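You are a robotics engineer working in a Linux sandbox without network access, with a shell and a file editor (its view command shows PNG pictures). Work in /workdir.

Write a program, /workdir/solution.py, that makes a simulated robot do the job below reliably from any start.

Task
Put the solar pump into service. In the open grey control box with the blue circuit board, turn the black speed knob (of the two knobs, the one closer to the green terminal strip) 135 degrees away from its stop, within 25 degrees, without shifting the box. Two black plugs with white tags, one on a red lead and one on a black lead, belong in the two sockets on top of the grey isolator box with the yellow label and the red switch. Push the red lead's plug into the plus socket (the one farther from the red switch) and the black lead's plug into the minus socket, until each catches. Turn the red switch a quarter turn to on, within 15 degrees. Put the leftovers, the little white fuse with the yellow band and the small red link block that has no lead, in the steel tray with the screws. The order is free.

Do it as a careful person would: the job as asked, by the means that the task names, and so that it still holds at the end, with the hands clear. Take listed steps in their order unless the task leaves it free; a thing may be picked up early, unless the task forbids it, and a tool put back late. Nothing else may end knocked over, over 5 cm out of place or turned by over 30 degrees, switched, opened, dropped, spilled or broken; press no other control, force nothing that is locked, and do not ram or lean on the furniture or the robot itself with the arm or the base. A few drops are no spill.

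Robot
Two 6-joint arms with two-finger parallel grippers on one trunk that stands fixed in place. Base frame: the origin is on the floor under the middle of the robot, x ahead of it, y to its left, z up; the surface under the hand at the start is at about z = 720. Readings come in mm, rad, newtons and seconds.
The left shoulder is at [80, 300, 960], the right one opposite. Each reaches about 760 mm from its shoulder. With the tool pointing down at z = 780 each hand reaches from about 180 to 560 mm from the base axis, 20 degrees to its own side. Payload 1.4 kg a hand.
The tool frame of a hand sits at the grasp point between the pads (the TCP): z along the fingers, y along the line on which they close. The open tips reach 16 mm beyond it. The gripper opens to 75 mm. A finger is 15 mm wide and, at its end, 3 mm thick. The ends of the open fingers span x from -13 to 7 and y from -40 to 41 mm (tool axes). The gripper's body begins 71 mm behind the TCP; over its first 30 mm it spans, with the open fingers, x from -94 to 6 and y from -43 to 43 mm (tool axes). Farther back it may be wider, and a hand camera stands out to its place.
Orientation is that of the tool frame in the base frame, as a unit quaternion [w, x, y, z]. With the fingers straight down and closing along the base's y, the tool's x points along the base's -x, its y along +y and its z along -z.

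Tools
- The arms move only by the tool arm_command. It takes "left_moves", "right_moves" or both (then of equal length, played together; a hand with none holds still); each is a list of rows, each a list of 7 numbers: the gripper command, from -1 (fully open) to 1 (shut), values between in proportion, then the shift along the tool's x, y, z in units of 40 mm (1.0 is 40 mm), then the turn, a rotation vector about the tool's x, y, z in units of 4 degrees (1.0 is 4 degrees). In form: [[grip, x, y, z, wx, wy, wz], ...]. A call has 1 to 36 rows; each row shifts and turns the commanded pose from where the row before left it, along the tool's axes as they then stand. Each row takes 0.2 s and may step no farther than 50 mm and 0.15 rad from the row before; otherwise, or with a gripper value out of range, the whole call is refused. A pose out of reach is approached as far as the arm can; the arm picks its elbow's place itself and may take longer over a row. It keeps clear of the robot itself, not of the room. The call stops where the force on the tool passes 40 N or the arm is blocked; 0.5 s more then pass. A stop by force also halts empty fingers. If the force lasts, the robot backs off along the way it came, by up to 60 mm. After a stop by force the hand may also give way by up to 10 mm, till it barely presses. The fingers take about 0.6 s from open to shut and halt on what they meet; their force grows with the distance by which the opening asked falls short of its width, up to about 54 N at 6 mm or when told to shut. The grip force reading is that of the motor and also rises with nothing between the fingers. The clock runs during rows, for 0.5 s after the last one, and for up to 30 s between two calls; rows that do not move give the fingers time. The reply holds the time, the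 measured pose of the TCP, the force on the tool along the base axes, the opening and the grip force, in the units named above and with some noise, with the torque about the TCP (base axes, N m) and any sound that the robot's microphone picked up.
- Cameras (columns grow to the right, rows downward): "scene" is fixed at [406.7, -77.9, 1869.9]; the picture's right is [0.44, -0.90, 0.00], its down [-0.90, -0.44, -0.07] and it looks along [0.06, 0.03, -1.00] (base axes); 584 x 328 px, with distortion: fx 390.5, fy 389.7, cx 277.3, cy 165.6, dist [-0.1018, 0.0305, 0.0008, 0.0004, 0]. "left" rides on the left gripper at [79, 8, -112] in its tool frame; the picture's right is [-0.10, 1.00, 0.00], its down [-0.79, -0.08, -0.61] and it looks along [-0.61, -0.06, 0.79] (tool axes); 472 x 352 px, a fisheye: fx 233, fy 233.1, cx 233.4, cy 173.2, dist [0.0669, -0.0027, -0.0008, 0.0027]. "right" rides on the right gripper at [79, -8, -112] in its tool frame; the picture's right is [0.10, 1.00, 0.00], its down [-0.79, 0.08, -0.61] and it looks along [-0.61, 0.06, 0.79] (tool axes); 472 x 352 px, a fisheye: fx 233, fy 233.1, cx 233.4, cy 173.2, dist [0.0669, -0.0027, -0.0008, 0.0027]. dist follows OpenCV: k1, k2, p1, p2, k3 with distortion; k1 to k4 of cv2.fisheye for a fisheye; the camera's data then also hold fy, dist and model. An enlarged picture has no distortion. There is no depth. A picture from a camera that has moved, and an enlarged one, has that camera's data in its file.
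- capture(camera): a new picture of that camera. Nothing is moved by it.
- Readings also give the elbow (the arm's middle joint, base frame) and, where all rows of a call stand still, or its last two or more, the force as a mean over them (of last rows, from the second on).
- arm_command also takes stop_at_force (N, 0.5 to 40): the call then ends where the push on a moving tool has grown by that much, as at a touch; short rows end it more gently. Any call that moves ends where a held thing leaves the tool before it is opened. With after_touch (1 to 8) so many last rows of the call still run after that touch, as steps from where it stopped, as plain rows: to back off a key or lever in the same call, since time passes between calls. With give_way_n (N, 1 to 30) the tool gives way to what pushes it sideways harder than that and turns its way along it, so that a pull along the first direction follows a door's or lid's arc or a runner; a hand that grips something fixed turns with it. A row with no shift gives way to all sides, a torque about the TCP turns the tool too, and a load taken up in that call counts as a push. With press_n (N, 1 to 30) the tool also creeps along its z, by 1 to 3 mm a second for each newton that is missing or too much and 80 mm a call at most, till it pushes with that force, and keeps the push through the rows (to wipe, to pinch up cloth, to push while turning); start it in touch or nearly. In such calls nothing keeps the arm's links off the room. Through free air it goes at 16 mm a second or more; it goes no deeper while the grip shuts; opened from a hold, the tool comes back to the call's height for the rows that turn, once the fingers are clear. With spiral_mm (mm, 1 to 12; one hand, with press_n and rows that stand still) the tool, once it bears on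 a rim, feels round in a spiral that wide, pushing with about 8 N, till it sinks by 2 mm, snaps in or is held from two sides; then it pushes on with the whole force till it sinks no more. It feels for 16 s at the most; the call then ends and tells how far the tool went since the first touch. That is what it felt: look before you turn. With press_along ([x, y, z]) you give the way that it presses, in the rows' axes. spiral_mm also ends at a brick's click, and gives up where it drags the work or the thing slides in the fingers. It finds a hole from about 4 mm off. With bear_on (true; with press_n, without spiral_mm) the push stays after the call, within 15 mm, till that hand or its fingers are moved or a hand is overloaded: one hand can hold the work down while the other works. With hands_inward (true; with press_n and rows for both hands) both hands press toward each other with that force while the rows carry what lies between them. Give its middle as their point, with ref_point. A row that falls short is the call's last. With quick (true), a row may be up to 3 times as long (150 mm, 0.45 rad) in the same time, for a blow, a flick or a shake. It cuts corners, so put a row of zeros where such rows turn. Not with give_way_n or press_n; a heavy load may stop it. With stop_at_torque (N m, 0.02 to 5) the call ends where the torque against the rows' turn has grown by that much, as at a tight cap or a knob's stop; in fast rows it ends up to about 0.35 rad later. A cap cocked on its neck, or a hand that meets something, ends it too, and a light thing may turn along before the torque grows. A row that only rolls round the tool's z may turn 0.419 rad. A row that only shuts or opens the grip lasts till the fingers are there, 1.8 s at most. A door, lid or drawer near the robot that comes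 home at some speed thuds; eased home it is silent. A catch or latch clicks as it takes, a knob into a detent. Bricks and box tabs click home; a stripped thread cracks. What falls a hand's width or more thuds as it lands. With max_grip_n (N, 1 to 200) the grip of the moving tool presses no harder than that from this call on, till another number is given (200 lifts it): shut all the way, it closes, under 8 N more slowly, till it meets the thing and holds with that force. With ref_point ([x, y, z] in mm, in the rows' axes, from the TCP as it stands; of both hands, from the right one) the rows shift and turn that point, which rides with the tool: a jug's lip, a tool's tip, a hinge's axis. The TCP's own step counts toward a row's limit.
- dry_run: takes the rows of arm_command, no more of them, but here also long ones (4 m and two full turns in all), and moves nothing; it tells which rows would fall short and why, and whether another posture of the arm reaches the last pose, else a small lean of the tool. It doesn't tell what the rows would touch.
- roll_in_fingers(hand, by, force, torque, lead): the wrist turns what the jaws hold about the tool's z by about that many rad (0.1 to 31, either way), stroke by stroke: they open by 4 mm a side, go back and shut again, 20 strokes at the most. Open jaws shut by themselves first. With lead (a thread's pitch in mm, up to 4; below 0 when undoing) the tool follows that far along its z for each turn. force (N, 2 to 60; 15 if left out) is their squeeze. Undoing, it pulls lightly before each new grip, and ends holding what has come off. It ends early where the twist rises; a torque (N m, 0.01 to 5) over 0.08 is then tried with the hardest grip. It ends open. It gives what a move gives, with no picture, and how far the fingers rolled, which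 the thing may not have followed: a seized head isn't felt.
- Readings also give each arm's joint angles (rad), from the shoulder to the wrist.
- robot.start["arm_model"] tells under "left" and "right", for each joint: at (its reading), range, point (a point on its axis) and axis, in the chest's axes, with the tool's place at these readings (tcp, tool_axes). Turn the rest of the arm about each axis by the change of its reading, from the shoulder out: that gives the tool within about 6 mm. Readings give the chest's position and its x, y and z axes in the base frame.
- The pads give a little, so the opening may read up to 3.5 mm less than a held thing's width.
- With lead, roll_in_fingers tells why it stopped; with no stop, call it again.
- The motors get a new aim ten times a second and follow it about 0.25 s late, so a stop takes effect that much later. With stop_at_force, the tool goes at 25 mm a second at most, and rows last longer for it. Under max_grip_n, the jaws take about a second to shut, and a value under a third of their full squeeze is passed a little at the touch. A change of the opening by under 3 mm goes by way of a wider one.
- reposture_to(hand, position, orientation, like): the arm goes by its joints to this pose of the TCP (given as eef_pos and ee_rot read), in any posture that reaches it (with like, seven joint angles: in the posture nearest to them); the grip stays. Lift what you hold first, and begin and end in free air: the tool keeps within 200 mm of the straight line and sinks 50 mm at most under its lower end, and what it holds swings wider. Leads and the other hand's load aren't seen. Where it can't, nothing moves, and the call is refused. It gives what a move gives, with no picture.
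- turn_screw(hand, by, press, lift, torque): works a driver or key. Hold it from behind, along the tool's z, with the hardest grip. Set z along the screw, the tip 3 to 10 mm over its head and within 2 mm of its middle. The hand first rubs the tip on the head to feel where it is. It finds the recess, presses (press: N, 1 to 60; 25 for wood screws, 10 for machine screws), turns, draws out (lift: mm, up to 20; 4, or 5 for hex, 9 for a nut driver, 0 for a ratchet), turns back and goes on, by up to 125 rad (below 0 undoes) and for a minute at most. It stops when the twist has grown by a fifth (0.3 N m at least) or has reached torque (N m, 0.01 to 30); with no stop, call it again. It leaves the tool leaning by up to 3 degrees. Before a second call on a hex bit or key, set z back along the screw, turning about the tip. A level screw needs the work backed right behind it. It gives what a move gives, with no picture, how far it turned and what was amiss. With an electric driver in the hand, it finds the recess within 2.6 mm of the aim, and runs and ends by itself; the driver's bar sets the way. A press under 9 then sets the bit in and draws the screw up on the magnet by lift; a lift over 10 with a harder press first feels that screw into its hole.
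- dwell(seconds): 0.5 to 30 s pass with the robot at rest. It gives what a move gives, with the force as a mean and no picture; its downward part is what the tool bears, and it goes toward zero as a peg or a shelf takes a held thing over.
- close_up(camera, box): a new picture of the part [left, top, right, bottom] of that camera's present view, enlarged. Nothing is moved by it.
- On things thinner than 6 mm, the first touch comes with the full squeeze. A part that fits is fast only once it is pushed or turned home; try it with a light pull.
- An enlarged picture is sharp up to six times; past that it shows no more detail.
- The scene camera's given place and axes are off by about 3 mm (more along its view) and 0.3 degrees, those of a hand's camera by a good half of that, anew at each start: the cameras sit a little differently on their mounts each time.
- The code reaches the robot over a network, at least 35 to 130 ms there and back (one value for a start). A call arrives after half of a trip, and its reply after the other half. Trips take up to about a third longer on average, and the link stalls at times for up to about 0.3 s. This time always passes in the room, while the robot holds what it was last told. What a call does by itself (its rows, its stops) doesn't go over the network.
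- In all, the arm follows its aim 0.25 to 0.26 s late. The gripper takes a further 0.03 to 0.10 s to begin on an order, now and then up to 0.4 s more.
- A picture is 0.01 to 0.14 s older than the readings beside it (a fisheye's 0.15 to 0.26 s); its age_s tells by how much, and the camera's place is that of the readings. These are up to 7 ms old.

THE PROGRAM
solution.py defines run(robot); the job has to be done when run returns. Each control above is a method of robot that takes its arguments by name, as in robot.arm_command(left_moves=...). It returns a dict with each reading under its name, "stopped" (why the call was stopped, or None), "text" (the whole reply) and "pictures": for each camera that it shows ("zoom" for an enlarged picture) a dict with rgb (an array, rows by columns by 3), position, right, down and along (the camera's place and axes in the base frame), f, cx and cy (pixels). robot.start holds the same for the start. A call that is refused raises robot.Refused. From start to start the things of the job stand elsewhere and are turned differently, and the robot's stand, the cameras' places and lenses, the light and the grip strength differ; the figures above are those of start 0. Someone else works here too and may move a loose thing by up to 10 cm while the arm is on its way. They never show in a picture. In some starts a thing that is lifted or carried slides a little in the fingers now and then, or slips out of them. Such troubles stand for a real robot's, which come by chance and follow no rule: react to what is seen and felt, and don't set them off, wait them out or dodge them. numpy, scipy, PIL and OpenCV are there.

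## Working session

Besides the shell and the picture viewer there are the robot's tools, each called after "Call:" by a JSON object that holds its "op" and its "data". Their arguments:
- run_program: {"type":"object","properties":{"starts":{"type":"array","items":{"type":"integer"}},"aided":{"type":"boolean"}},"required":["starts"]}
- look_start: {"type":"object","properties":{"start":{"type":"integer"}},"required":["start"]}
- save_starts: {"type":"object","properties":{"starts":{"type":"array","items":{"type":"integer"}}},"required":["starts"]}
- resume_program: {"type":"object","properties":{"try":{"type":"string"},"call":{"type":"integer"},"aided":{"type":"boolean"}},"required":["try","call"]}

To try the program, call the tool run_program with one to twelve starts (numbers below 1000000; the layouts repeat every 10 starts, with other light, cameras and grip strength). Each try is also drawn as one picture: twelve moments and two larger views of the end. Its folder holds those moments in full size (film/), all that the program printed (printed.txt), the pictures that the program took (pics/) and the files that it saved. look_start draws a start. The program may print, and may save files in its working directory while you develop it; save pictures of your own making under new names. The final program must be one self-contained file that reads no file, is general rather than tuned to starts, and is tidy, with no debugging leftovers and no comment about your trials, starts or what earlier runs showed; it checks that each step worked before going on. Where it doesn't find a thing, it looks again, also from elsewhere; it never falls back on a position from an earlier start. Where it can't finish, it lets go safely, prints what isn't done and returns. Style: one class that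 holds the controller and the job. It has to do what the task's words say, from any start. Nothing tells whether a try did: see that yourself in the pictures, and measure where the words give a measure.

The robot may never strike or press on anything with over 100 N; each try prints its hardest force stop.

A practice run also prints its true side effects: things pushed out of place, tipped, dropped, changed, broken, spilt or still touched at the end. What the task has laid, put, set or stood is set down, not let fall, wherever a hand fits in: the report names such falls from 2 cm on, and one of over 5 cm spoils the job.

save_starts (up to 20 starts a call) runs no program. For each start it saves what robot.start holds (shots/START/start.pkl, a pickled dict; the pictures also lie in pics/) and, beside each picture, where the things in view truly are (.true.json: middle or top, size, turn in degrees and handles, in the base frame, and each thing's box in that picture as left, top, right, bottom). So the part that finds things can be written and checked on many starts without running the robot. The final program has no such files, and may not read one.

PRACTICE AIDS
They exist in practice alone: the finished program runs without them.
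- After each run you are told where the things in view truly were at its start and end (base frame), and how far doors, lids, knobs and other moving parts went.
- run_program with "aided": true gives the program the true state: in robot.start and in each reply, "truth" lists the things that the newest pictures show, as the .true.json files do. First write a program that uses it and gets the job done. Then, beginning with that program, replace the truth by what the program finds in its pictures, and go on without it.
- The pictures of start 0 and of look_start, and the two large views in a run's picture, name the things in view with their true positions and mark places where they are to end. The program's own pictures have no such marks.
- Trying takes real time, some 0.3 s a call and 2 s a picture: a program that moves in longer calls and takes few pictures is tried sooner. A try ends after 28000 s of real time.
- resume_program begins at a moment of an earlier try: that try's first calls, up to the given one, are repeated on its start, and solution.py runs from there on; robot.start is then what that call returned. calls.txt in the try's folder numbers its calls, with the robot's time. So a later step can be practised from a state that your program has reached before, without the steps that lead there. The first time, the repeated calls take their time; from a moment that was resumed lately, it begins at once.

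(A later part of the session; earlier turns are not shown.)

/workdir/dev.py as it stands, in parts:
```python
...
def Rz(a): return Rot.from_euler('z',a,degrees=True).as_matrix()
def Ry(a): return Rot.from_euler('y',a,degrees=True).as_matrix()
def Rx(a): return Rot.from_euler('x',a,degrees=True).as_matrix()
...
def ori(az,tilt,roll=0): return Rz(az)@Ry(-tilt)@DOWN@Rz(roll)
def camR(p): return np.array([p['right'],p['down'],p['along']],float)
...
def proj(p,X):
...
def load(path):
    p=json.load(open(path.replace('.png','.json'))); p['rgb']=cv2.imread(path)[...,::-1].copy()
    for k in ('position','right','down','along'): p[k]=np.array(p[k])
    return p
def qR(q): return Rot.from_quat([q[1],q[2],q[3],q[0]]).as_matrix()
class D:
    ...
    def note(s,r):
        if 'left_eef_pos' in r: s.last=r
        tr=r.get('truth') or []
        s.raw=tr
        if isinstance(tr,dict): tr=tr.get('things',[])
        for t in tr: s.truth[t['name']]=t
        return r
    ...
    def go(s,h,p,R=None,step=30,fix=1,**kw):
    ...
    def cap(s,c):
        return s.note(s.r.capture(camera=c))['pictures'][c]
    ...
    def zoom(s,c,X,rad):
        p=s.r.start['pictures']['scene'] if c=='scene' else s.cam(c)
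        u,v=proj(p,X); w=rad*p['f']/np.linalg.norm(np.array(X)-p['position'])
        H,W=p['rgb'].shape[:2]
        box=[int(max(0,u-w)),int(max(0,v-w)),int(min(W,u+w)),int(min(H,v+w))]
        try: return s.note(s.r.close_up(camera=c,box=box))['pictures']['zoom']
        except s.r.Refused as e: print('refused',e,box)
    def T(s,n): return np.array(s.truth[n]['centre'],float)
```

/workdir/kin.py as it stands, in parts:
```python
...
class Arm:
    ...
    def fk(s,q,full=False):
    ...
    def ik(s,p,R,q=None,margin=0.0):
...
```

View /workdir/v/a.png

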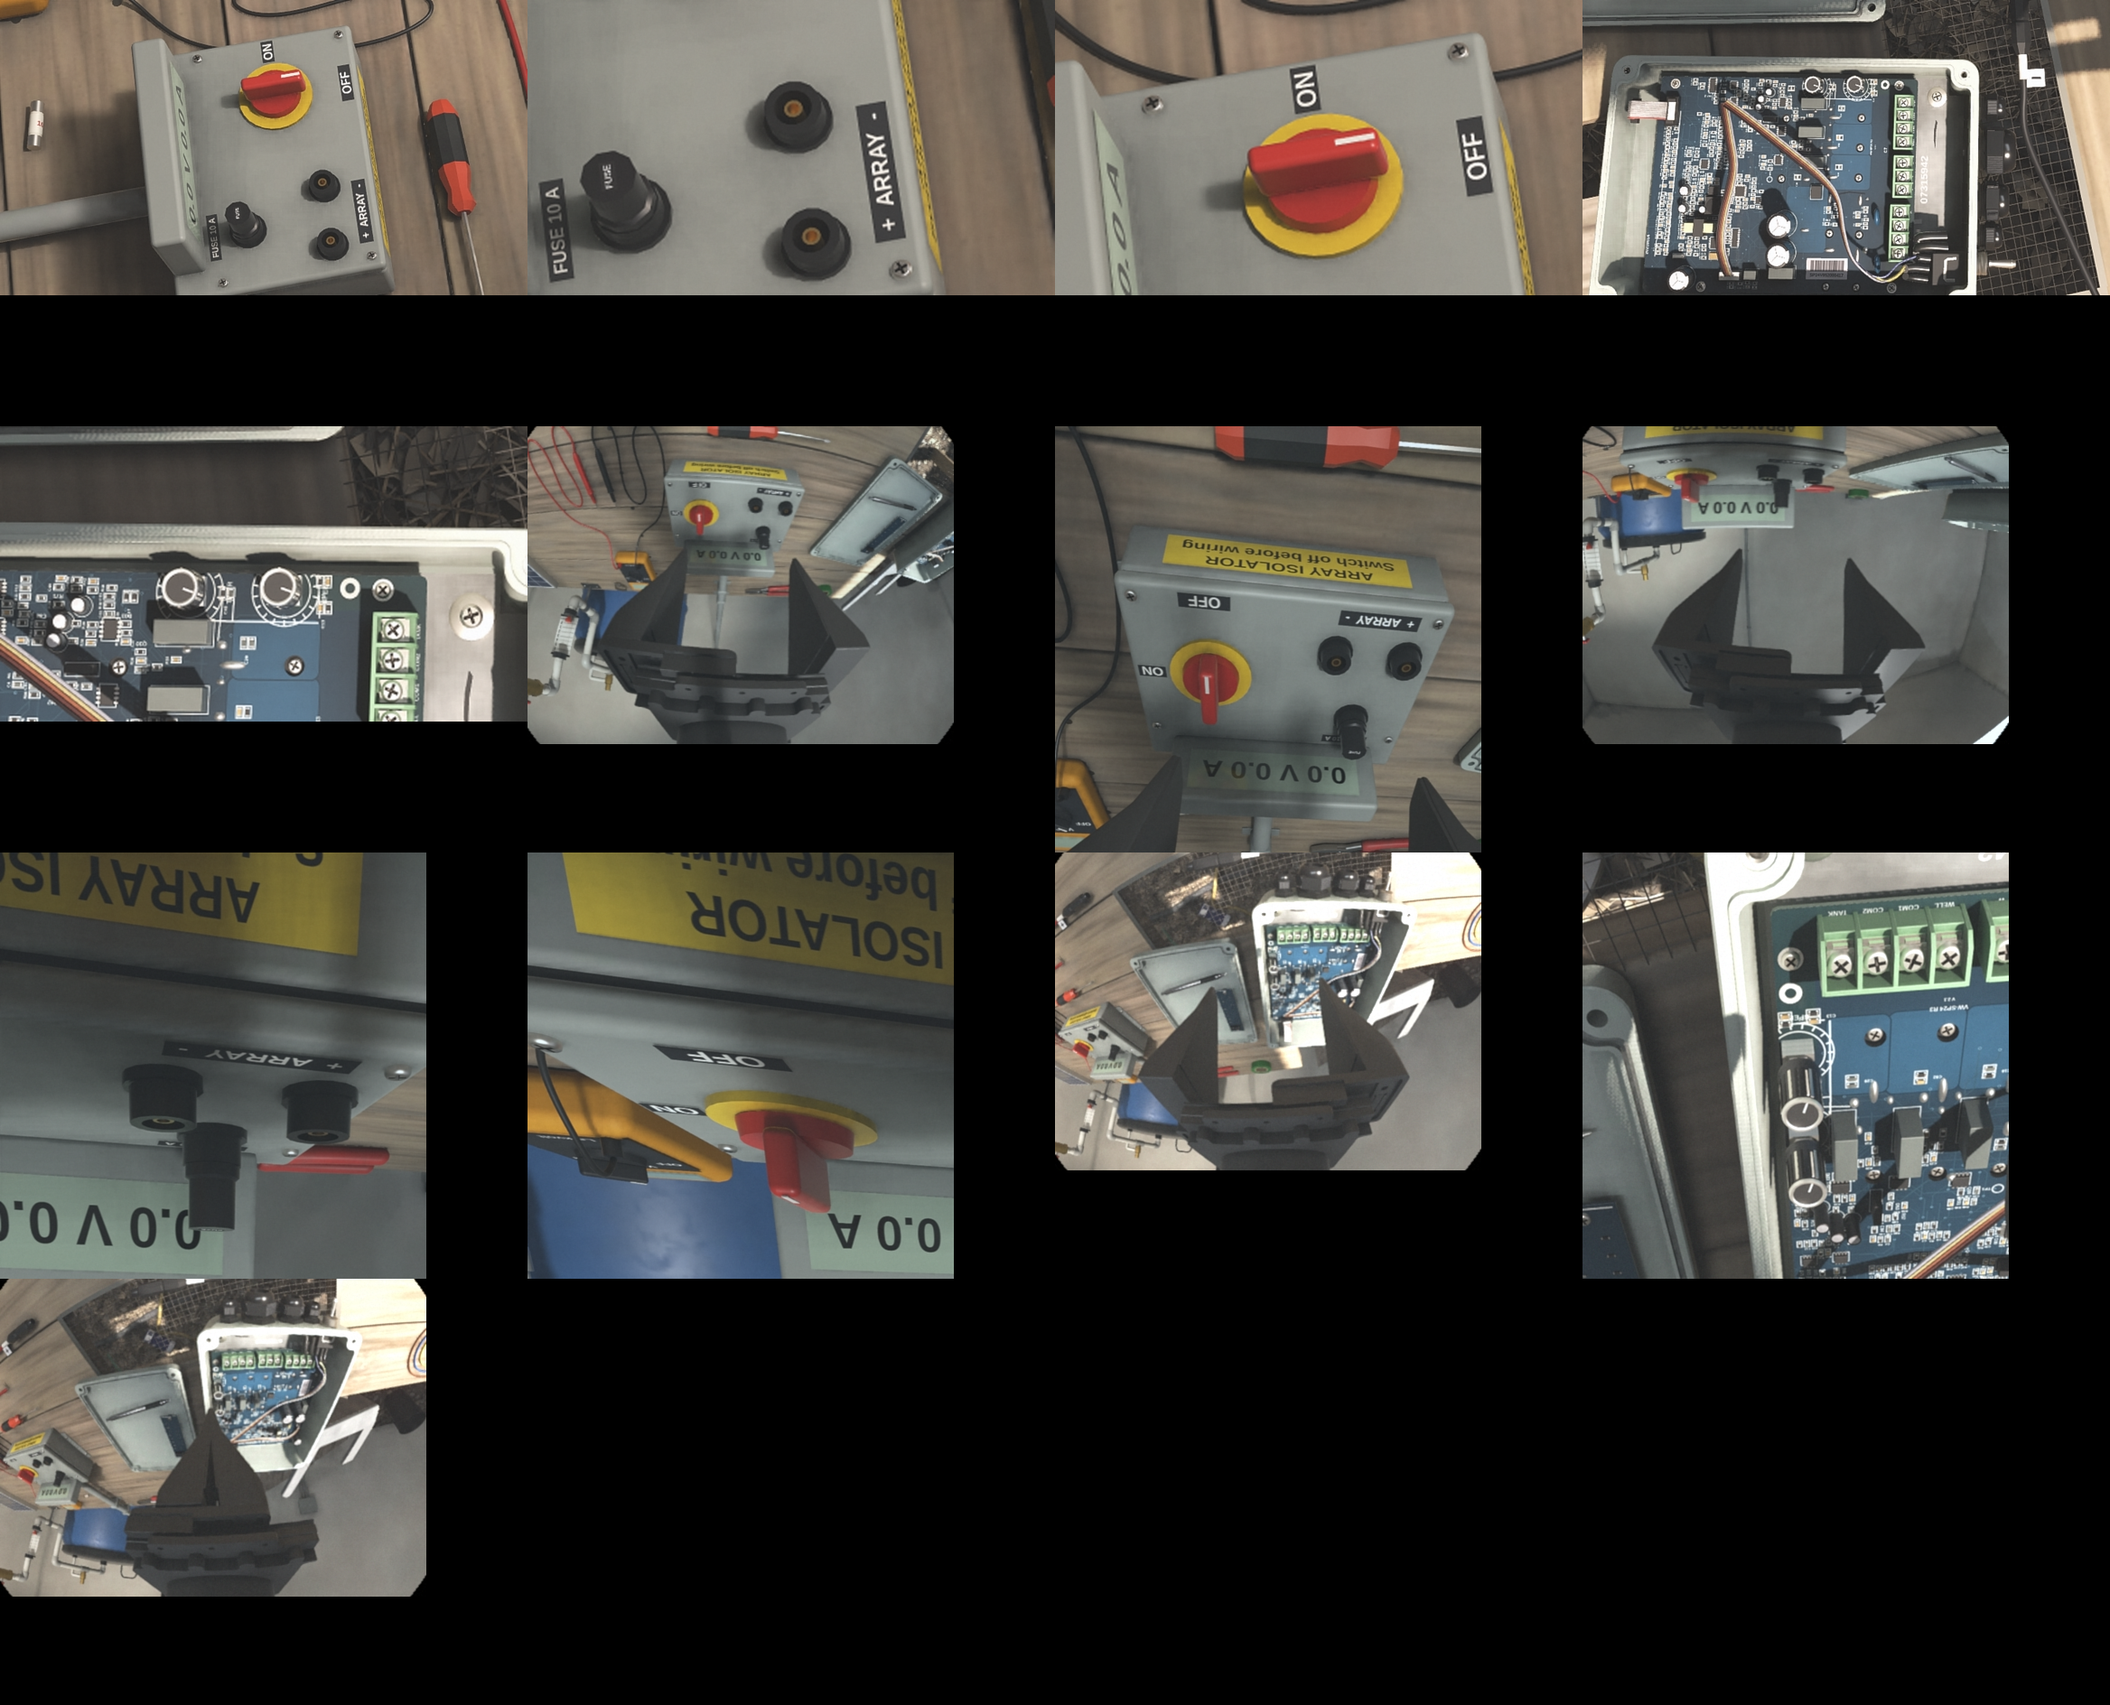

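```bash
cd /workdir; cat > solution.py <<'EOF'
import sys; sys.path.insert(0,'/workdir')
from dev import *
import kin, builtins, dev
def run(robot):
    log=open('log.txt','w')
    dev.print=lambda *a: builtins.print(*a,file=log,flush=True)
    d=D(robot)
    data={'start':{k:v for k,v in robot.start.items()},'map':[],'views':[]}
    d.go('right',[150,-520,1000],ori(-60,0),fix=0)
    d.go('left',[150,520,1000],ori(60,0),fix=0)
    for x in (260,460,660):
        for y in (-420,-180,60,300,540):
            z=d.zoom('scene',[x,y,720],110)
            if z: data['map'].append(z)
    rng=np.random.default_rng(1)
    for h,sg in (('right',-1),('left',1)):
        arm=kin.Arm(robot.start,h)
        d.go(h,[330,sg*250,950],ori(0,0),fix=0)
        n=0
        while n<22:
            p=np.array([rng.uniform(250,620),sg*rng.uniform(-30,380),rng.uniform(860,960)])
            az=np.degrees(np.arctan2(p[1]-sg*300,p[0]-60))
            R=ori(az+rng.uniform(-30,30),rng.uniform(-15,40),rng.uniform(-70,70))
            if p[0]>480: p[2]=max(p[2],920)
            q,e=arm.ik(p,R,margin=0.15)
            if e>1 or q[2]<0.5: continue
            n+=1
            d.go(h,p,R,fix=0,step=45)
            r=d.note(robot.dwell(seconds=0.5))
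            data['views'].append((h,{k:v for k,v in r.items()},d.cap(h)))
            if n%4==0:
                d.go(h,p+[0,0,15],R@Rx(6)@Ry(6)@Rz(6),fix=0); d.go(h,p,R,fix=0)
                r=d.note(robot.dwell(seconds=0.5)); data['views'].append((h,{k:v for k,v in r.items()},d.cap(h)))
                d.go(h,p-[0,0,10],R@Rx(-6)@Ry(-6)@Rz(-6),fix=0); d.go(h,p,R,fix=0)
                r=d.note(robot.dwell(seconds=0.5)); data['views'].append((h,{k:v for k,v in r.items()},d.cap(h)))
        d.go(h,[330,sg*300,1000],ori(0,0),fix=0)
        d.go(h,[150,sg*520,1000],ori(sg*60,0),fix=0)
    pickle.dump(data,open('data.pkl','wb'))
EOF
```

```text
(no output)
```

Call:
{"op": "run_program", "data": {"starts": [0,4]}}

```text
start 0: the program ran to its end; ended at 256 s after 235 calls; force stops 0; side effects: none; picture: runs/004_start0/film.png
truly, at the start (base frame, mm): speed knob middle [592.0, 239.0, 773.0], turned to 0.0 degrees (shut 0.0, open 270.0); plus array plug middle [419.0, -21.0, 729.0], turned 0.0 degrees; array isolator box middle [680.0, -230.0, 780.0], turned -90.0 degrees; minus array plug middle [451.0, 220.0, 729.0], turned 171.0 degrees; isolator switch middle [665.0, -278.0, 794.0], turned to 0.0 degrees (shut 0.0, open 90.0); yellow-banded suspect fuse middle [216.0, 2.0, 725.0], turned -177.0 degrees; screw tray middle [274.0, -308.0, 728.0], turned 163.0 degrees; tank sensor link middle [214.0, -30.0, 727.0], turned -90.0 degrees; sensor gland nut middle [489.0, 276.0, 767.0], turned to 0.0 degrees (shut 0.0, open 180.0); pump gland nut middle [492.0, 308.0, 767.0], turned to 0.0 degrees (shut 0.0, open 180.0); solar gland nut middle [502.0, 342.0, 767.0], turned to 0.0 degrees (shut 0.0, open 180.0); battery gland nut middle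 [509.0, 366.0, 767.0], turned to 0.0 degrees (shut 0.0, open 180.0); knurled cover screw middle [281.0, -273.0, 728.0], turned -148.0 degrees; knurled cover screw middle [274.0, -295.0, 728.0], turned -148.0 degrees; knurled cover screw middle [268.0, -317.0, 728.0], turned -148.0 degrees; knurled cover screw middle [261.0, -339.0, 728.0], turned -148.0 degrees
truly, at the end (base frame, mm): speed knob middle [592.0, 239.0, 773.0], turned to 0.0 degrees (shut 0.0, open 270.0); plus array plug middle [419.0, -21.0, 729.0], turned 0.0 degrees; array isolator box middle [680.0, -230.0, 780.0], turned -90.0 degrees; minus array plug middle [451.0, 220.0, 729.0], turned 171.0 degrees; isolator switch middle [665.0, -278.0, 794.0], turned to 0.0 degrees (shut 0.0, open 90.0); yellow-banded suspect fuse middle [216.0, 2.0, 725.0], turned -177.0 degrees; screw tray middle [274.0, -308.0, 728.0], turned 163.0 degrees; tank sensor link middle [214.0, -30.0, 727.0], turned -90.0 degrees; knurled cover screw middle [261.0, -339.0, 728.0], turned -148.0 degrees; knurled cover screw middle [268.0, -317.0, 728.0], turned -148.0 degrees; knurled cover screw middle [274.0, -295.0, 728.0], turned -148.0 degrees; black array lead middle [417.0, 582.0, 723.0]; knurled cover screw middle [281.0, -273.0, 728.0], turned -148.0 degrees; W fork lug middle [448.0, 655.0, 724.0], turned -33.0 degrees; mode switch middle [504.0, 385.0, 778.0], turned to 0.0 degrees (shut -25.0, open 25.0); sealed battery No. 1 middle [480.0, -700.0, 770.0], turned -86.0 degrees
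truly, parts that move: speed knob turns from 0 (shut) to 270 (open) degrees: 0 at the start, 0 to 0 on the way, 0 at the end; isolator switch turns from 0 (shut) to 90 (open) degrees: 0 at the start, 0 to 0 on the way, 0 at the end; sensor gland nut turns from 0 (shut) to 180 (open) degrees: 0 at the start, 0 to 0 on the way, 0 at the end; pump gland nut turns from 0 (shut) to 180 (open) degrees: 0 at the start, 0 to 0 on the way, 0 at the end; solar gland nut turns from 0 (shut) to 180 (open) degrees: 0 at the start, 0 to 0 on the way, 0 at the end; battery gland nut turns from 0 (shut) to 180 (open) degrees: 0 at the start, 0 to 0 on the way, 0 at the end; mode switch turns from -25 (shut) to 25 (open) degrees: 0 at the start, 0 to 0 on the way, 0 at the end; tank test switch turns from -20 (shut) to 20 (open) degrees: -20 at the start, -20 to -20 on the way, -20 at the end

start 4: the program ran to its end; ended at 239 s after 235 calls; force stops 0; side effects: none; picture: runs/004_start4/film.png
truly, at the start (base frame, mm): plus array plug middle [469.0, -21.0, 729.0], turned 0.0 degrees; array isolator box middle [730.0, -230.0, 780.0], turned -90.0 degrees; minus array plug middle [501.0, 220.0, 729.0], turned 171.0 degrees; isolator switch middle [715.0, -278.0, 794.0], turned to 0.0 degrees (shut 0.0, open 90.0); yellow-banded suspect fuse middle [222.0, 67.0, 725.0], turned 171.0 degrees; screw tray middle [277.0, -190.0, 728.0], turned -54.0 degrees; tank sensor link middle [264.0, -30.0, 727.0], turned -90.0 degrees; knurled cover screw middle [287.0, -187.0, 728.0], turned -6.0 degrees; knurled cover screw middle [306.0, -174.0, 728.0], turned -6.0 degrees; knurled cover screw middle [269.0, -200.0, 728.0], turned -6.0 degrees; knurled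 cover screw middle [250.0, -214.0, 728.0], turned -6.0 degrees; black array lead middle [467.0, 582.0, 723.0]; battery gland nut middle [559.0, 366.0, 767.0], turned to 0.0 degrees (shut 0.0, open 180.0); solar gland nut middle [552.0, 342.0, 767.0], turned to 0.0 degrees (shut 0.0, open 180.0); pump gland nut middle [542.0, 307.0, 767.0], turned to 0.0 degrees (shut 0.0, open 180.0); sensor gland nut middle [539.0, 276.0, 767.0], turned to 0.0 degrees (shut 0.0, open 180.0)
truly, at the end (base frame, mm): speed knob middle [642.0, 239.0, 773.0], turned to 0.0 degrees (shut 0.0, open 270.0); plus array plug middle [469.0, -21.0, 729.0], turned 0.0 degrees; array isolator box middle [730.0, -230.0, 780.0], turned -90.0 degrees; minus array plug middle [501.0, 220.0, 729.0], turned 171.0 degrees; isolator switch middle [715.0, -278.0, 794.0], turned to 0.0 degrees (shut 0.0, open 90.0); yellow-banded suspect fuse middle [222.0, 67.0, 725.0], turned 171.0 degrees; screw tray middle [277.0, -190.0, 728.0], turned -54.0 degrees; tank sensor link middle [264.0, -30.0, 727.0], turned -90.0 degrees; knurled cover screw middle [250.0, -214.0, 728.0], turned -6.0 degrees; knurled cover screw middle [269.0, -200.0, 728.0], turned -6.0 degrees; black array lead middle [467.0, 582.0, 723.0]; knurled cover screw middle [287.0, -187.0, 728.0], turned -6.0 degrees
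truly, parts that move: isolator switch turns from 0 (shut) to 90 (open) degrees: 0 at the start, 0 to 0 on the way, 0 at the end; battery gland nut turns from 0 (shut) to 180 (open) degrees: 0 at the start, 0 to 0 on the way, 0 at the end; solar gland nut turns from 0 (shut) to 180 (open) degrees: 0 at the start, 0 to 0 on the way, 0 at the end; pump gland nut turns from 0 (shut) to 180 (open) degrees: 0 at the start, 0 to 0 on the way, 0 at the end; sensor gland nut turns from 0 (shut) to 180 (open) degrees: 0 at the start, 0 to 0 on the way, 0 at the end; speed knob turns from 0 (shut) to 270 (open) degrees: 0 at the start, 0 to 0 on the way, 0 at the end; tank test switch turns from -20 (shut) to 20 (open) degrees: -20 at the start, -20 to -20 on the way, -20 at the end; mode switch turns from -25 (shut) to 25 (open) degrees: 0 at the start, 0 to 0 on the way, 0 at the end
```

```bash
cd /workdir; cat > reg.py <<'EOF'
from dev import *
from scipy.optimize import least_squares
X0,X1,Y0,Y1=130,820,-600,700
def grid(x0,x1,y0,y1,s,z):
    xs=np.arange(x1,x0,-s); ys=np.arange(y1,y0,-s)
    Y,X=np.meshgrid(ys,xs); return np.dstack([X,Y,np.full_like(X,z)]).astype(float)
def fproj(p,X):
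    c=(X-p['position'])@camR(p).T
    if p.get('model')=='fisheye': return proj(p,X),c[...,2]>0
    x=c[...,0]/c[...,2]; y=c[...,1]/c[...,2]
    if 'dist' in p: return proj(p,X),c[...,2]>0
    return np.stack([p['f']*x+p['cx'],p.get('fy',p['f'])*y+p['cy']],-1),c[...,2]>0
def warp(p,G):
    uv,ok=fproj(p,G); uv=uv.astype(np.float32); H,W=p['rgb'].shape[:2]
    ok&=(uv[...,0]>1)&(uv[...,0]<W-2)&(uv[...,1]>1)&(uv[...,1]<H-2)
    im=cv2.remap(p['rgb'],uv[...,0],uv[...,1],cv2.INTER_LINEAR); im[~ok]=0
    return im,ok,uv
def ortho(pics,s=1.0,z=720):
    G=grid(X0,X1,Y0,Y1,s,z); acc=np.zeros(G.shape); w=np.zeros(G.shape[:2])
    for p in pics:
        im,ok,_=warp(p,G); ww=cv2.distanceTransform(ok.astype(np.uint8),cv2.DIST_L2,3)**2
        acc+=im*ww[...,None]; w+=ww
    return (acc/np.maximum(w,1e-9)[...,None]).astype(np.uint8),G
def hp(im):
    g=np.log(cv2.cvtColor(im,cv2.COLOR_RGB2GRAY).astype(np.float32)+10)
    return cv2.GaussianBlur(g,(0,0),1.0)-cv2.GaussianBlur(g,(0,0),6)
def moved(p,x):
    q=dict(p); M=Rot.from_rotvec(x[:3]).as_matrix(); q['position']=p['position']+x[3:]
    for k in ('right','down','along'): q[k]=M@p[k]
    return q
def register(p,O,G):
    x=np.zeros(6); OH=hp(O)
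    for it,(S,w) in enumerate(((36,24),(12,20),(5,20))):
        q=moved(p,x); im,ok,uv=warp(q,G)
        ok&=np.linalg.norm(G-q['position'],axis=2)<480
        ok&=~((uv[...,1]>125)&(np.abs(uv[...,0]-236)<170))
        IH=hp(im); A=[];B=[]
        for i in range(w+S,G.shape[0]-w-S,20):
            for j in range(w+S,G.shape[1]-w-S,20):
                if not ok[i-w:i+w+1,j-w:j+w+1].all(): continue
                r=cv2.matchTemplate(OH[i-w-S:i+w+S+1,j-w-S:j+w+S+1],IH[i-w:i+w+1,j-w:j+w+1],cv2.TM_CCOEFF_NORMED)
                _,m,_,(b,a)=cv2.minMaxLoc(r)
                if m<0.45 or a in(0,2*S) or b in(0,2*S): continue
                Hs=-np.array([[r[a+1,b]+r[a-1,b]-2*m,(r[a+1,b+1]+r[a-1,b-1]-r[a+1,b-1]-r[a-1,b+1])/4],[0,r[a,b+1]+r[a,b-1]-2*m]]);Hs[1,0]=Hs[0,1]
                ev=np.linalg.eigvalsh(Hs)
                if ev[0]<0.012: continue
                dd=np.linalg.solve(Hs,[(r[a+1,b]-r[a-1,b])/2,(r[a,b+1]-r[a,b-1])/2])
                A.append(uv[i,j]); B.append(G[i,j]-[a-S+dd[0],b-S+dd[1],0])
        if len(A)<10: return None,0,0
        A=np.array(A,float);B=np.array(B)
        f=lambda x:np.r_[(proj(moved(p,x),B)-A).ravel(),x[:3]*3,x[3:]*0.02]
        for sc in ((8,3,1.5,0.7) if it==0 else (1.5,0.5)):
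            x=least_squares(f,x,loss='cauchy',f_scale=sc,x_scale=[.01]*3+[1]*3).x
        e=np.linalg.norm(f(x)[:-6].reshape(-1,2),axis=1)
    return x,int((e<1).sum()),len(e),A[e<1],B[e<1]
if __name__=='__main__':
    dn=sys.argv[1]; data=pickle.load(open(dn+'/data.pkl','rb'))
    O,G=ortho(data['map']); cv2.imwrite('v/a.png',O[...,::-1])
    out=[]
    for h,r,p in data['views']:
        res=register(p,O,G); out.append(res)
    pickle.dump(out,open(dn+'/reg.pkl','wb'))
    print([o[1] for o in out])
EOF
time python3 reg.py runs/004_start4;  python3 reg.py runs/004_start0
```

```text
[32, 55, 20, 52, 49, 51, 30, 28, 37, 41, 39, 41, 36, 33, 35, 22, 40, 18, 56, 33, 17, 44, 48, 52, 43, 38, 53, 30, 32, 28, 42, 16, 15, 34, 31, 0, 0, 0, 36, 12, 25, 32, 34, 32, 32, 37, 14, 38, 43, 41, 21, 22, 34, 30, 21, 30, 21, 10, 40, 0, 6, 10, 26, 26]
[41, 36, 33, 10, 12, 0, 12, 15, 17, 28, 28, 25, 0, 0, 34, 0, 14, 15, 45, 22, 29, 58, 62, 70, 16, 26, 18, 27, 26, 24, 27, 8, 12, 20, 16, 0, 0, 15, 6, 0, 9, 9, 18, 12, 12, 10, 0, 0, 0, 0, 0, 0, 14, 19, 16, 22, 0, 16, 14, 10, 0, 13, 0, 9]
real	0m32.095s
user	0m49.660s
sys	0m2.354s
```

View /workdir/v/a.png

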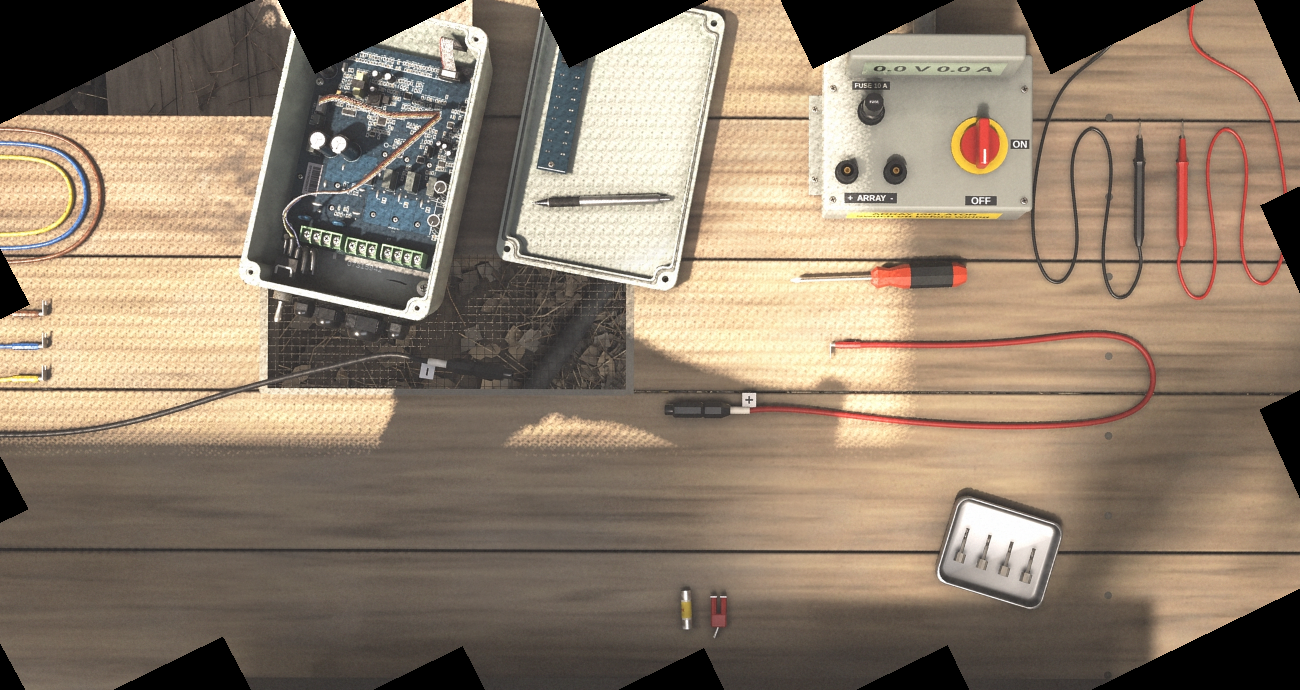

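```bash
cd /workdir; cat > an1.py <<'EOF'
from dev import *
import kin
np.set_printoptions(precision=1,suppress=True,linewidth=200,floatmode='fixed',sign=' ')
dn=sys.argv[1]; data=pickle.load(open(dn+'/data.pkl','rb')); reg=pickle.load(open(dn+'/reg.pkl','rb'))
prev={}
for (h,r,p),res in zip(data['views'],reg):
    arm=kin.Arm(data['start'],h)
    q=np.array(r[h+'_joint angles'])[[0,1,3,4,5,6]]
    if res[1]<int(sys.argv[2]) or h!=sys.argv[3]: continue
    x=res[0]; M=Rot.from_rotvec(x[:3]).as_matrix()
    P=np.array(r[h+'_eef_pos']);R=qR(r[h+'_ee_rot'])
    Pt=p['position']+x[3:]+M@(P-p['position']); Rt=M@R
    q1,e=arm.ik(P,R,q); q2,e2=arm.ik(Pt,Rt,q)
    print(h[0],res[1],np.degrees(q).round().astype(int),'dP',Pt-P,'dRtool',np.degrees(R.T@x[:3]),'dq',np.degrees(q2-q1),'fk',np.linalg.norm(arm.fk(q)[0]-P).round(1))
EOF
python3 an1.py runs/004_start4 28 right
```

```text
r 32 [ -5  34  85  59  90 -34] dP [ 7.0  2.5 -2.5] dRtool [ 1.8  2.6 -0.9] dq [ 1.7  2.8 -3.5  1.9  3.0  0.8] fk 0.5
r 55 [  20   46   54   56  102   32] dP [ 6.9 -8.6 -8.2] dRtool [ 1.9  0.6 -1.6] dq [-0.7  3.5 -4.7  2.6  1.1 -1.9] fk 0.5
r 52 [  33    8  106   54   91   73] dP [  4.2 -15.5  -6.1] dRtool [ 0.4 -0.4 -1.5] dq [-2.5 -0.3  1.6 -1.1 -0.0 -3.9] fk 0.6
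r 49 [  33   10  105   55   91   75] dP [  5.2 -15.7  -6.1] dRtool [ 0.5 -0.2 -1.4] dq [-2.6 -0.1  1.3 -0.9 -0.2 -3.9] fk 0.4
r 51 [  34    8  107   53   92   73] dP [  3.6 -14.9  -6.2] dRtool [ 0.3 -0.3 -1.7] dq [-2.3 -0.4  1.8 -1.2 -0.1 -3.9] fk 0.8
r 30 [ 31  38  68  57  83  38] dP [  3.5 -17.2  -3.2] dRtool [ 0.4  0.2 -1.5] dq [-1.9 -0.9  1.9 -0.5 -0.4 -3.4] fk 0.9
r 28 [ 24 -20 139  42  97  69] dP [  8.3 -14.4  -5.2] dRtool [ 1.0  1.6 -1.2] dq [-5.5  2.7 -0.8 -0.8 -2.8 -6.3] fk 0.8
r 37 [ 25  41  58  69  90  32] dP [  5.1 -11.6  -0.7] dRtool [ 1.5  0.4 -1.1] dq [-1.1  1.6 -2.7  2.2  0.8 -2.2] fk 0.1
r 41 [ -4  10 107  68  91  22] dP [ 4.2 -3.8  3.0] dRtool [ 0.1  0.2 -1.2] dq [-0.5  1.1 -2.0  1.1  0.1 -1.6] fk 0.2
r 39 [ -4   9 108  68  92  23] dP [ 2.9 -3.2  3.3] dRtool [ 0.2 -0.0 -1.2] dq [-0.3  0.6 -1.5  0.9  0.2 -1.5] fk 0.4
r 41 [ -5   7 110  67  91  22] dP [ 4.8 -4.4  2.9] dRtool [ 0.3  0.5 -0.9] dq [-0.6  1.5 -2.3  1.3  0.1 -1.5] fk 0.7
r 36 [ 45   8 107  34  77 -25] dP [ 10.2 -15.0  -4.4] dRtool [ 0.4  2.1 -1.2] dq [-2.2  0.8 -0.6  2.0  0.2 -3.6] fk 0.4
r 33 [ 50  18 100  32  84 -41] dP [ 12.8 -16.6  -4.8] dRtool [-0.7  1.5 -1.3] dq [-2.7  0.6 -0.2  1.5 -0.9 -3.9] fk 0.5
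r 35 [ 20  16  97  73  92 -25] dP [  7.1  -3.5 -10.1] dRtool [ 2.1  1.5 -0.7] dq [ 0.3  2.0  0.1 -1.6  2.5 -0.4] fk 0.4
r 40 [ 15  49  52  61  99  84] dP [ 7.4 -8.7 -2.5] dRtool [ 2.1  0.2 -0.9] dq [-1.2  5.4 -9.8  6.4 -0.3 -1.7] fk 0.5
r 56 [  1  38  70  47  99 -22] dP [ 4.5 -7.8 -1.1] dRtool [-0.7  1.2 -1.4] dq [-0.9  2.5 -4.2  2.9 -0.5 -2.0] fk 0.2
r 33 [ 17 -15 136  38  86 -22] dP [ 7.7 -8.3 -0.5] dRtool [ 0.4  1.9 -0.8] dq [-1.6  2.8 -2.2  1.1  0.6 -2.4] fk 1.0
r 44 [ 0 33 74 64 92 -8] dP [ 4.2 -8.1  1.7] dRtool [-0.3  1.1 -1.0] dq [-1.0  2.3 -4.0  2.8 -0.3 -2.0] fk 0.8
r 48 [ 0 32 74 65 92 -8] dP [ 4.1 -6.6  1.6] dRtool [-0.3  1.2 -1.2] dq [-0.8  2.3 -4.0  2.9 -0.2 -1.9] fk 0.4
r 52 [-1 30 76 64 91 -9] dP [ 4.6 -7.2  1.9] dRtool [-0.1  1.3 -1.0] dq [-0.8  2.6 -4.4  3.1 -0.0 -1.8] fk 0.9
r 43 [ 44  24  96  58  91  19] dP [  5.7 -13.3  -4.4] dRtool [ 2.3 -0.4 -1.1] dq [-0.9 -0.4  1.6 -0.9  2.3 -2.0] fk 0.3
r 38 [  6  18 105  44  87 -60] dP [ 6.5 -7.2  1.8] dRtool [-0.8  1.2 -0.8] dq [-0.9  2.1 -3.3  2.6  0.4 -1.8] fk 0.5
r 53 [  26   15  111   49   87   39] dP [  5.4 -11.6  -0.3] dRtool [ 1.3  0.2 -1.0] dq [-1.6  0.9 -1.2  1.3  0.8 -2.7] fk 0.4
r 30 [  1  31  79  64  90  67] dP [ 8.8 -9.7 -2.8] dRtool [ 2.0  1.8 -0.6] dq [-1.6  4.9 -7.0  4.6 -1.0 -2.2] fk 1.1
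r 32 [  1  34  76  65  90  68] dP [ 5.8 -8.8 -0.0] dRtool [ 1.4  1.1 -0.6] dq [-1.3  3.4 -5.4  3.8 -0.5 -1.9] fk 0.4
r 28 [  1  30  78  64  92  68] dP [ 5.4 -6.5  0.2] dRtool [ 1.4  0.8 -0.8] dq [-0.9  3.1 -4.9  3.4 -0.3 -1.7] fk 0.8
r 42 [-12  -6 121  46  94  -5] dP [ 3.1 -2.9 -0.0] dRtool [-0.2  1.1 -1.1] dq [-0.4  1.8 -1.7  1.0 -0.2 -1.4] fk 0.2
```

```bash
cd /workdir; cat > an2.py <<'EOF'
from dev import *
import kin
from reg import moved
from scipy.optimize import least_squares
np.set_printoptions(precision=2,suppress=True,linewidth=200,floatmode='fixed',sign=' ')
dn=sys.argv[1]; data=pickle.load(open(dn+'/data.pkl','rb')); reg=pickle.load(open(dn+'/reg.pkl','rb'))
sc=data['start']['pictures']['scene']
V=[]
for (h,r,p),res in zip(data['views'],reg):
    if res[1]<14: continue
    arm=kin.Arm(data['start'],h)
    q=np.array(r[h+'_joint angles'])[[0,1,3,4,5,6]]
    P,R,pts,ax=arm.fk(q,True)
    g=np.array([0,0,-1.])
    # gravity torque per joint: masses at link mids
    ms=[(1,(pts[1]+pts[2])/2,1.2),(2,(pts[2]+pts[3])/2,1.0),(3,pts[4],0.45),(4,pts[5],0.4),(5,P-R@[30,0,110],0.7)]
    tau=np.array([sum(m*np.cross(c-pts[j],g)@ax[j] for k,c,m in ms if k>=j) for j in range(6)])*9.81e-3
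    V.append(dict(h=h,q=q,P=P,R=R,pts=pts,ax=ax,tau=tau,p=p,A=res[3],B=res[4]))
def model(x,v,mode):
    k=0 if v['h']=='right' else 1
    a=x[6+k*30:6+k*30+30]
    dq=np.radians(a[:6]+a[6:12]*v['tau']*('c' in mode)+a[18:24]*(v['q']-[0,.5,1.5,1,1.57,0])*('s' in mode))
    w=(v['ax']*dq[:,None]).sum(0); t=(np.cross(v['ax'],v['p']['position']-v['pts'])*dq[:,None]).sum(0)
    if 'b' in mode:
        wb=np.radians(a[24:27]); w=w+wb; t=t+a[27:30]+np.cross(wb,v['p']['position']-v['pts'][0])
    return np.r_[w+v['R']@np.radians(a[12:15]),t+v['R']@a[15:18]]
def world(x,B):
    d=Rot.from_rotvec(np.radians(x[:3])).apply(B-sc['position']); o=sc['position']+x[3:6]
    return o+d*((720-o[2])/d[:,2])[:,None]
sig=np.r_[[.3]*3,[3,3,5],np.tile(np.r_[[3]*6,[1]*6,[.2]*3,[2]*3,[1]*6,[.5]*3,[3]*3],2)]
for mode in ('','c','cb','cs','csb'):
    def f(x): return np.concatenate([(proj(moved(v['p'],model(x,v,mode)),world(x,v['B']))-v['A']).ravel()/np.sqrt(len(v['A'])/4) for v in V]+[x/sig])
    s=least_squares(f,np.zeros(66),loss='soft_l1',x_scale=sig); x=s.x
    e=[np.sqrt(np.mean(np.sum((proj(moved(v['p'],model(x,v,mode)),world(x,v['B']))-v['A'])**2,1))) for v in V]
    print(mode,'cost',round(s.cost),'px rms med',np.median(e).round(2),np.max(e).round(2),'scene',x[:6])
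    if mode in('c','csb'):
      for k in range(2):
        a=x[6+k*30:36+k*30]; print('  off',a[:6],'comp',a[6:12],'cam',a[12:18]); 
        if 's' in mode: print('     scale',a[18:24],'base',a[24:])
EOF
python3 an2.py runs/004_start4;python3 an2.py runs/004_start0
```

```text
 cost 282 px rms med 1.17 8.44 scene [ 0.10  0.67 -1.03  1.97  8.09 17.37]
c cost 261 px rms med 1.14 8.32 scene [ 0.16  0.62 -1.05  0.49  5.81 13.41]
  off [-1.11 -1.84  0.89  0.38  0.04 -1.13] comp [-0.00  0.10  0.22  0.04  0.94  0.23] cam [ 0.22  0.10 -0.01  1.34  0.02 -4.57]
  off [ 1.72 -0.81  0.95 -1.26  1.70  0.76] comp [ 0.00  0.07 -0.07  0.57  1.09  0.24] cam [-0.04  0.18  0.03 -1.81 -2.31 -1.77]
cb cost 233 px rms med 1.04 8.71 scene [ 0.10  0.50 -0.19 -0.75  1.19 -2.31]
cs cost 231 px rms med 1.07 8.09 scene [ 0.26  0.59 -1.07  0.01  3.62 14.38]
csb cost 212 px rms med 1.0 8.43 scene [ 0.13  0.46 -0.27 -1.06  0.99 -1.63]
  off [-0.32  1.40  1.38 -0.46  0.18 -1.09] comp [ 0.00 -0.10  0.18  0.87  1.24  0.16] cam [ 0.05  0.03  0.01  0.44 -0.62 -0.86]
     scale [-0.04  1.30 -0.18  0.45 -0.41 -0.00] base [ 0.13 -1.30 -0.01  2.95  1.90  2.15]
  off [ 0.98 -4.77 -2.64  0.57  1.77  0.80] comp [-0.00  0.50  0.47 -0.41  0.63  0.16] cam [-0.01  0.06  0.02 -2.62 -2.02  8.60]
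     scale [-0.07 -1.06  0.92 -1.32 -2.22  0.01] base [-0.20 -0.33 -0.03 -1.18 -4.78  0.18]
 cost 679 px rms med 2.02 13.0 scene [ 0.05 -0.27  2.04  1.31 -0.74  4.18]
c cost 661 px rms med 1.86 12.94 scene [ 0.06 -0.17  2.06  1.23 -0.74 -0.19]
  off [ 2.05 -1.01  1.49 -4.71 -0.93 -2.24] comp [ 0.00  0.09  0.10 -0.16 -0.56  0.33] cam [ 0.75 -0.39 -0.04  0.89  1.72 -5.85]
  off [-1.57 -1.30 -1.76 -0.51  1.51  0.04] comp [-0.00  0.15  0.90 -0.23  4.26 -0.14] cam [ 1.11 -0.81 -0.04  1.44  3.46 -0.48]
cb cost 642 px rms med 1.66 12.64 scene [-0.04 -0.07  1.19  0.77 -2.46 12.00]
cs cost 633 px rms med 1.65 12.67 scene [ 0.23 -0.22  2.48 -0.10 -1.22 -1.27]
csb cost 624 px rms med 1.67 12.57 scene [ 0.01 -0.09  1.79 -0.04 -1.91  0.78]
  off [ 1.81 -0.03  1.73 -5.89 -0.95 -2.20] comp [-0.00 -0.09  0.35 -1.15 -3.06 -0.09] cam [ 0.78 -0.64 -0.04  1.07  1.53 -8.11]
     scale [-0.29 -0.65 -1.37 -1.03 -1.40 -0.34] base [-0.05  0.48  0.04 -4.20 -1.08  3.40]
  off [-1.11  1.21 -0.86  0.06  1.67  0.28] comp [-0.00  0.01  0.64 -0.65  3.33 -0.24] cam [ 0.68 -1.75 -0.02  4.79  1.26 -2.96]
     scale [ 0.64 -0.83 -0.97 -0.66 -0.02  0.16] base [-1.24  0.13  0.03  4.41  5.46  0.14]
```

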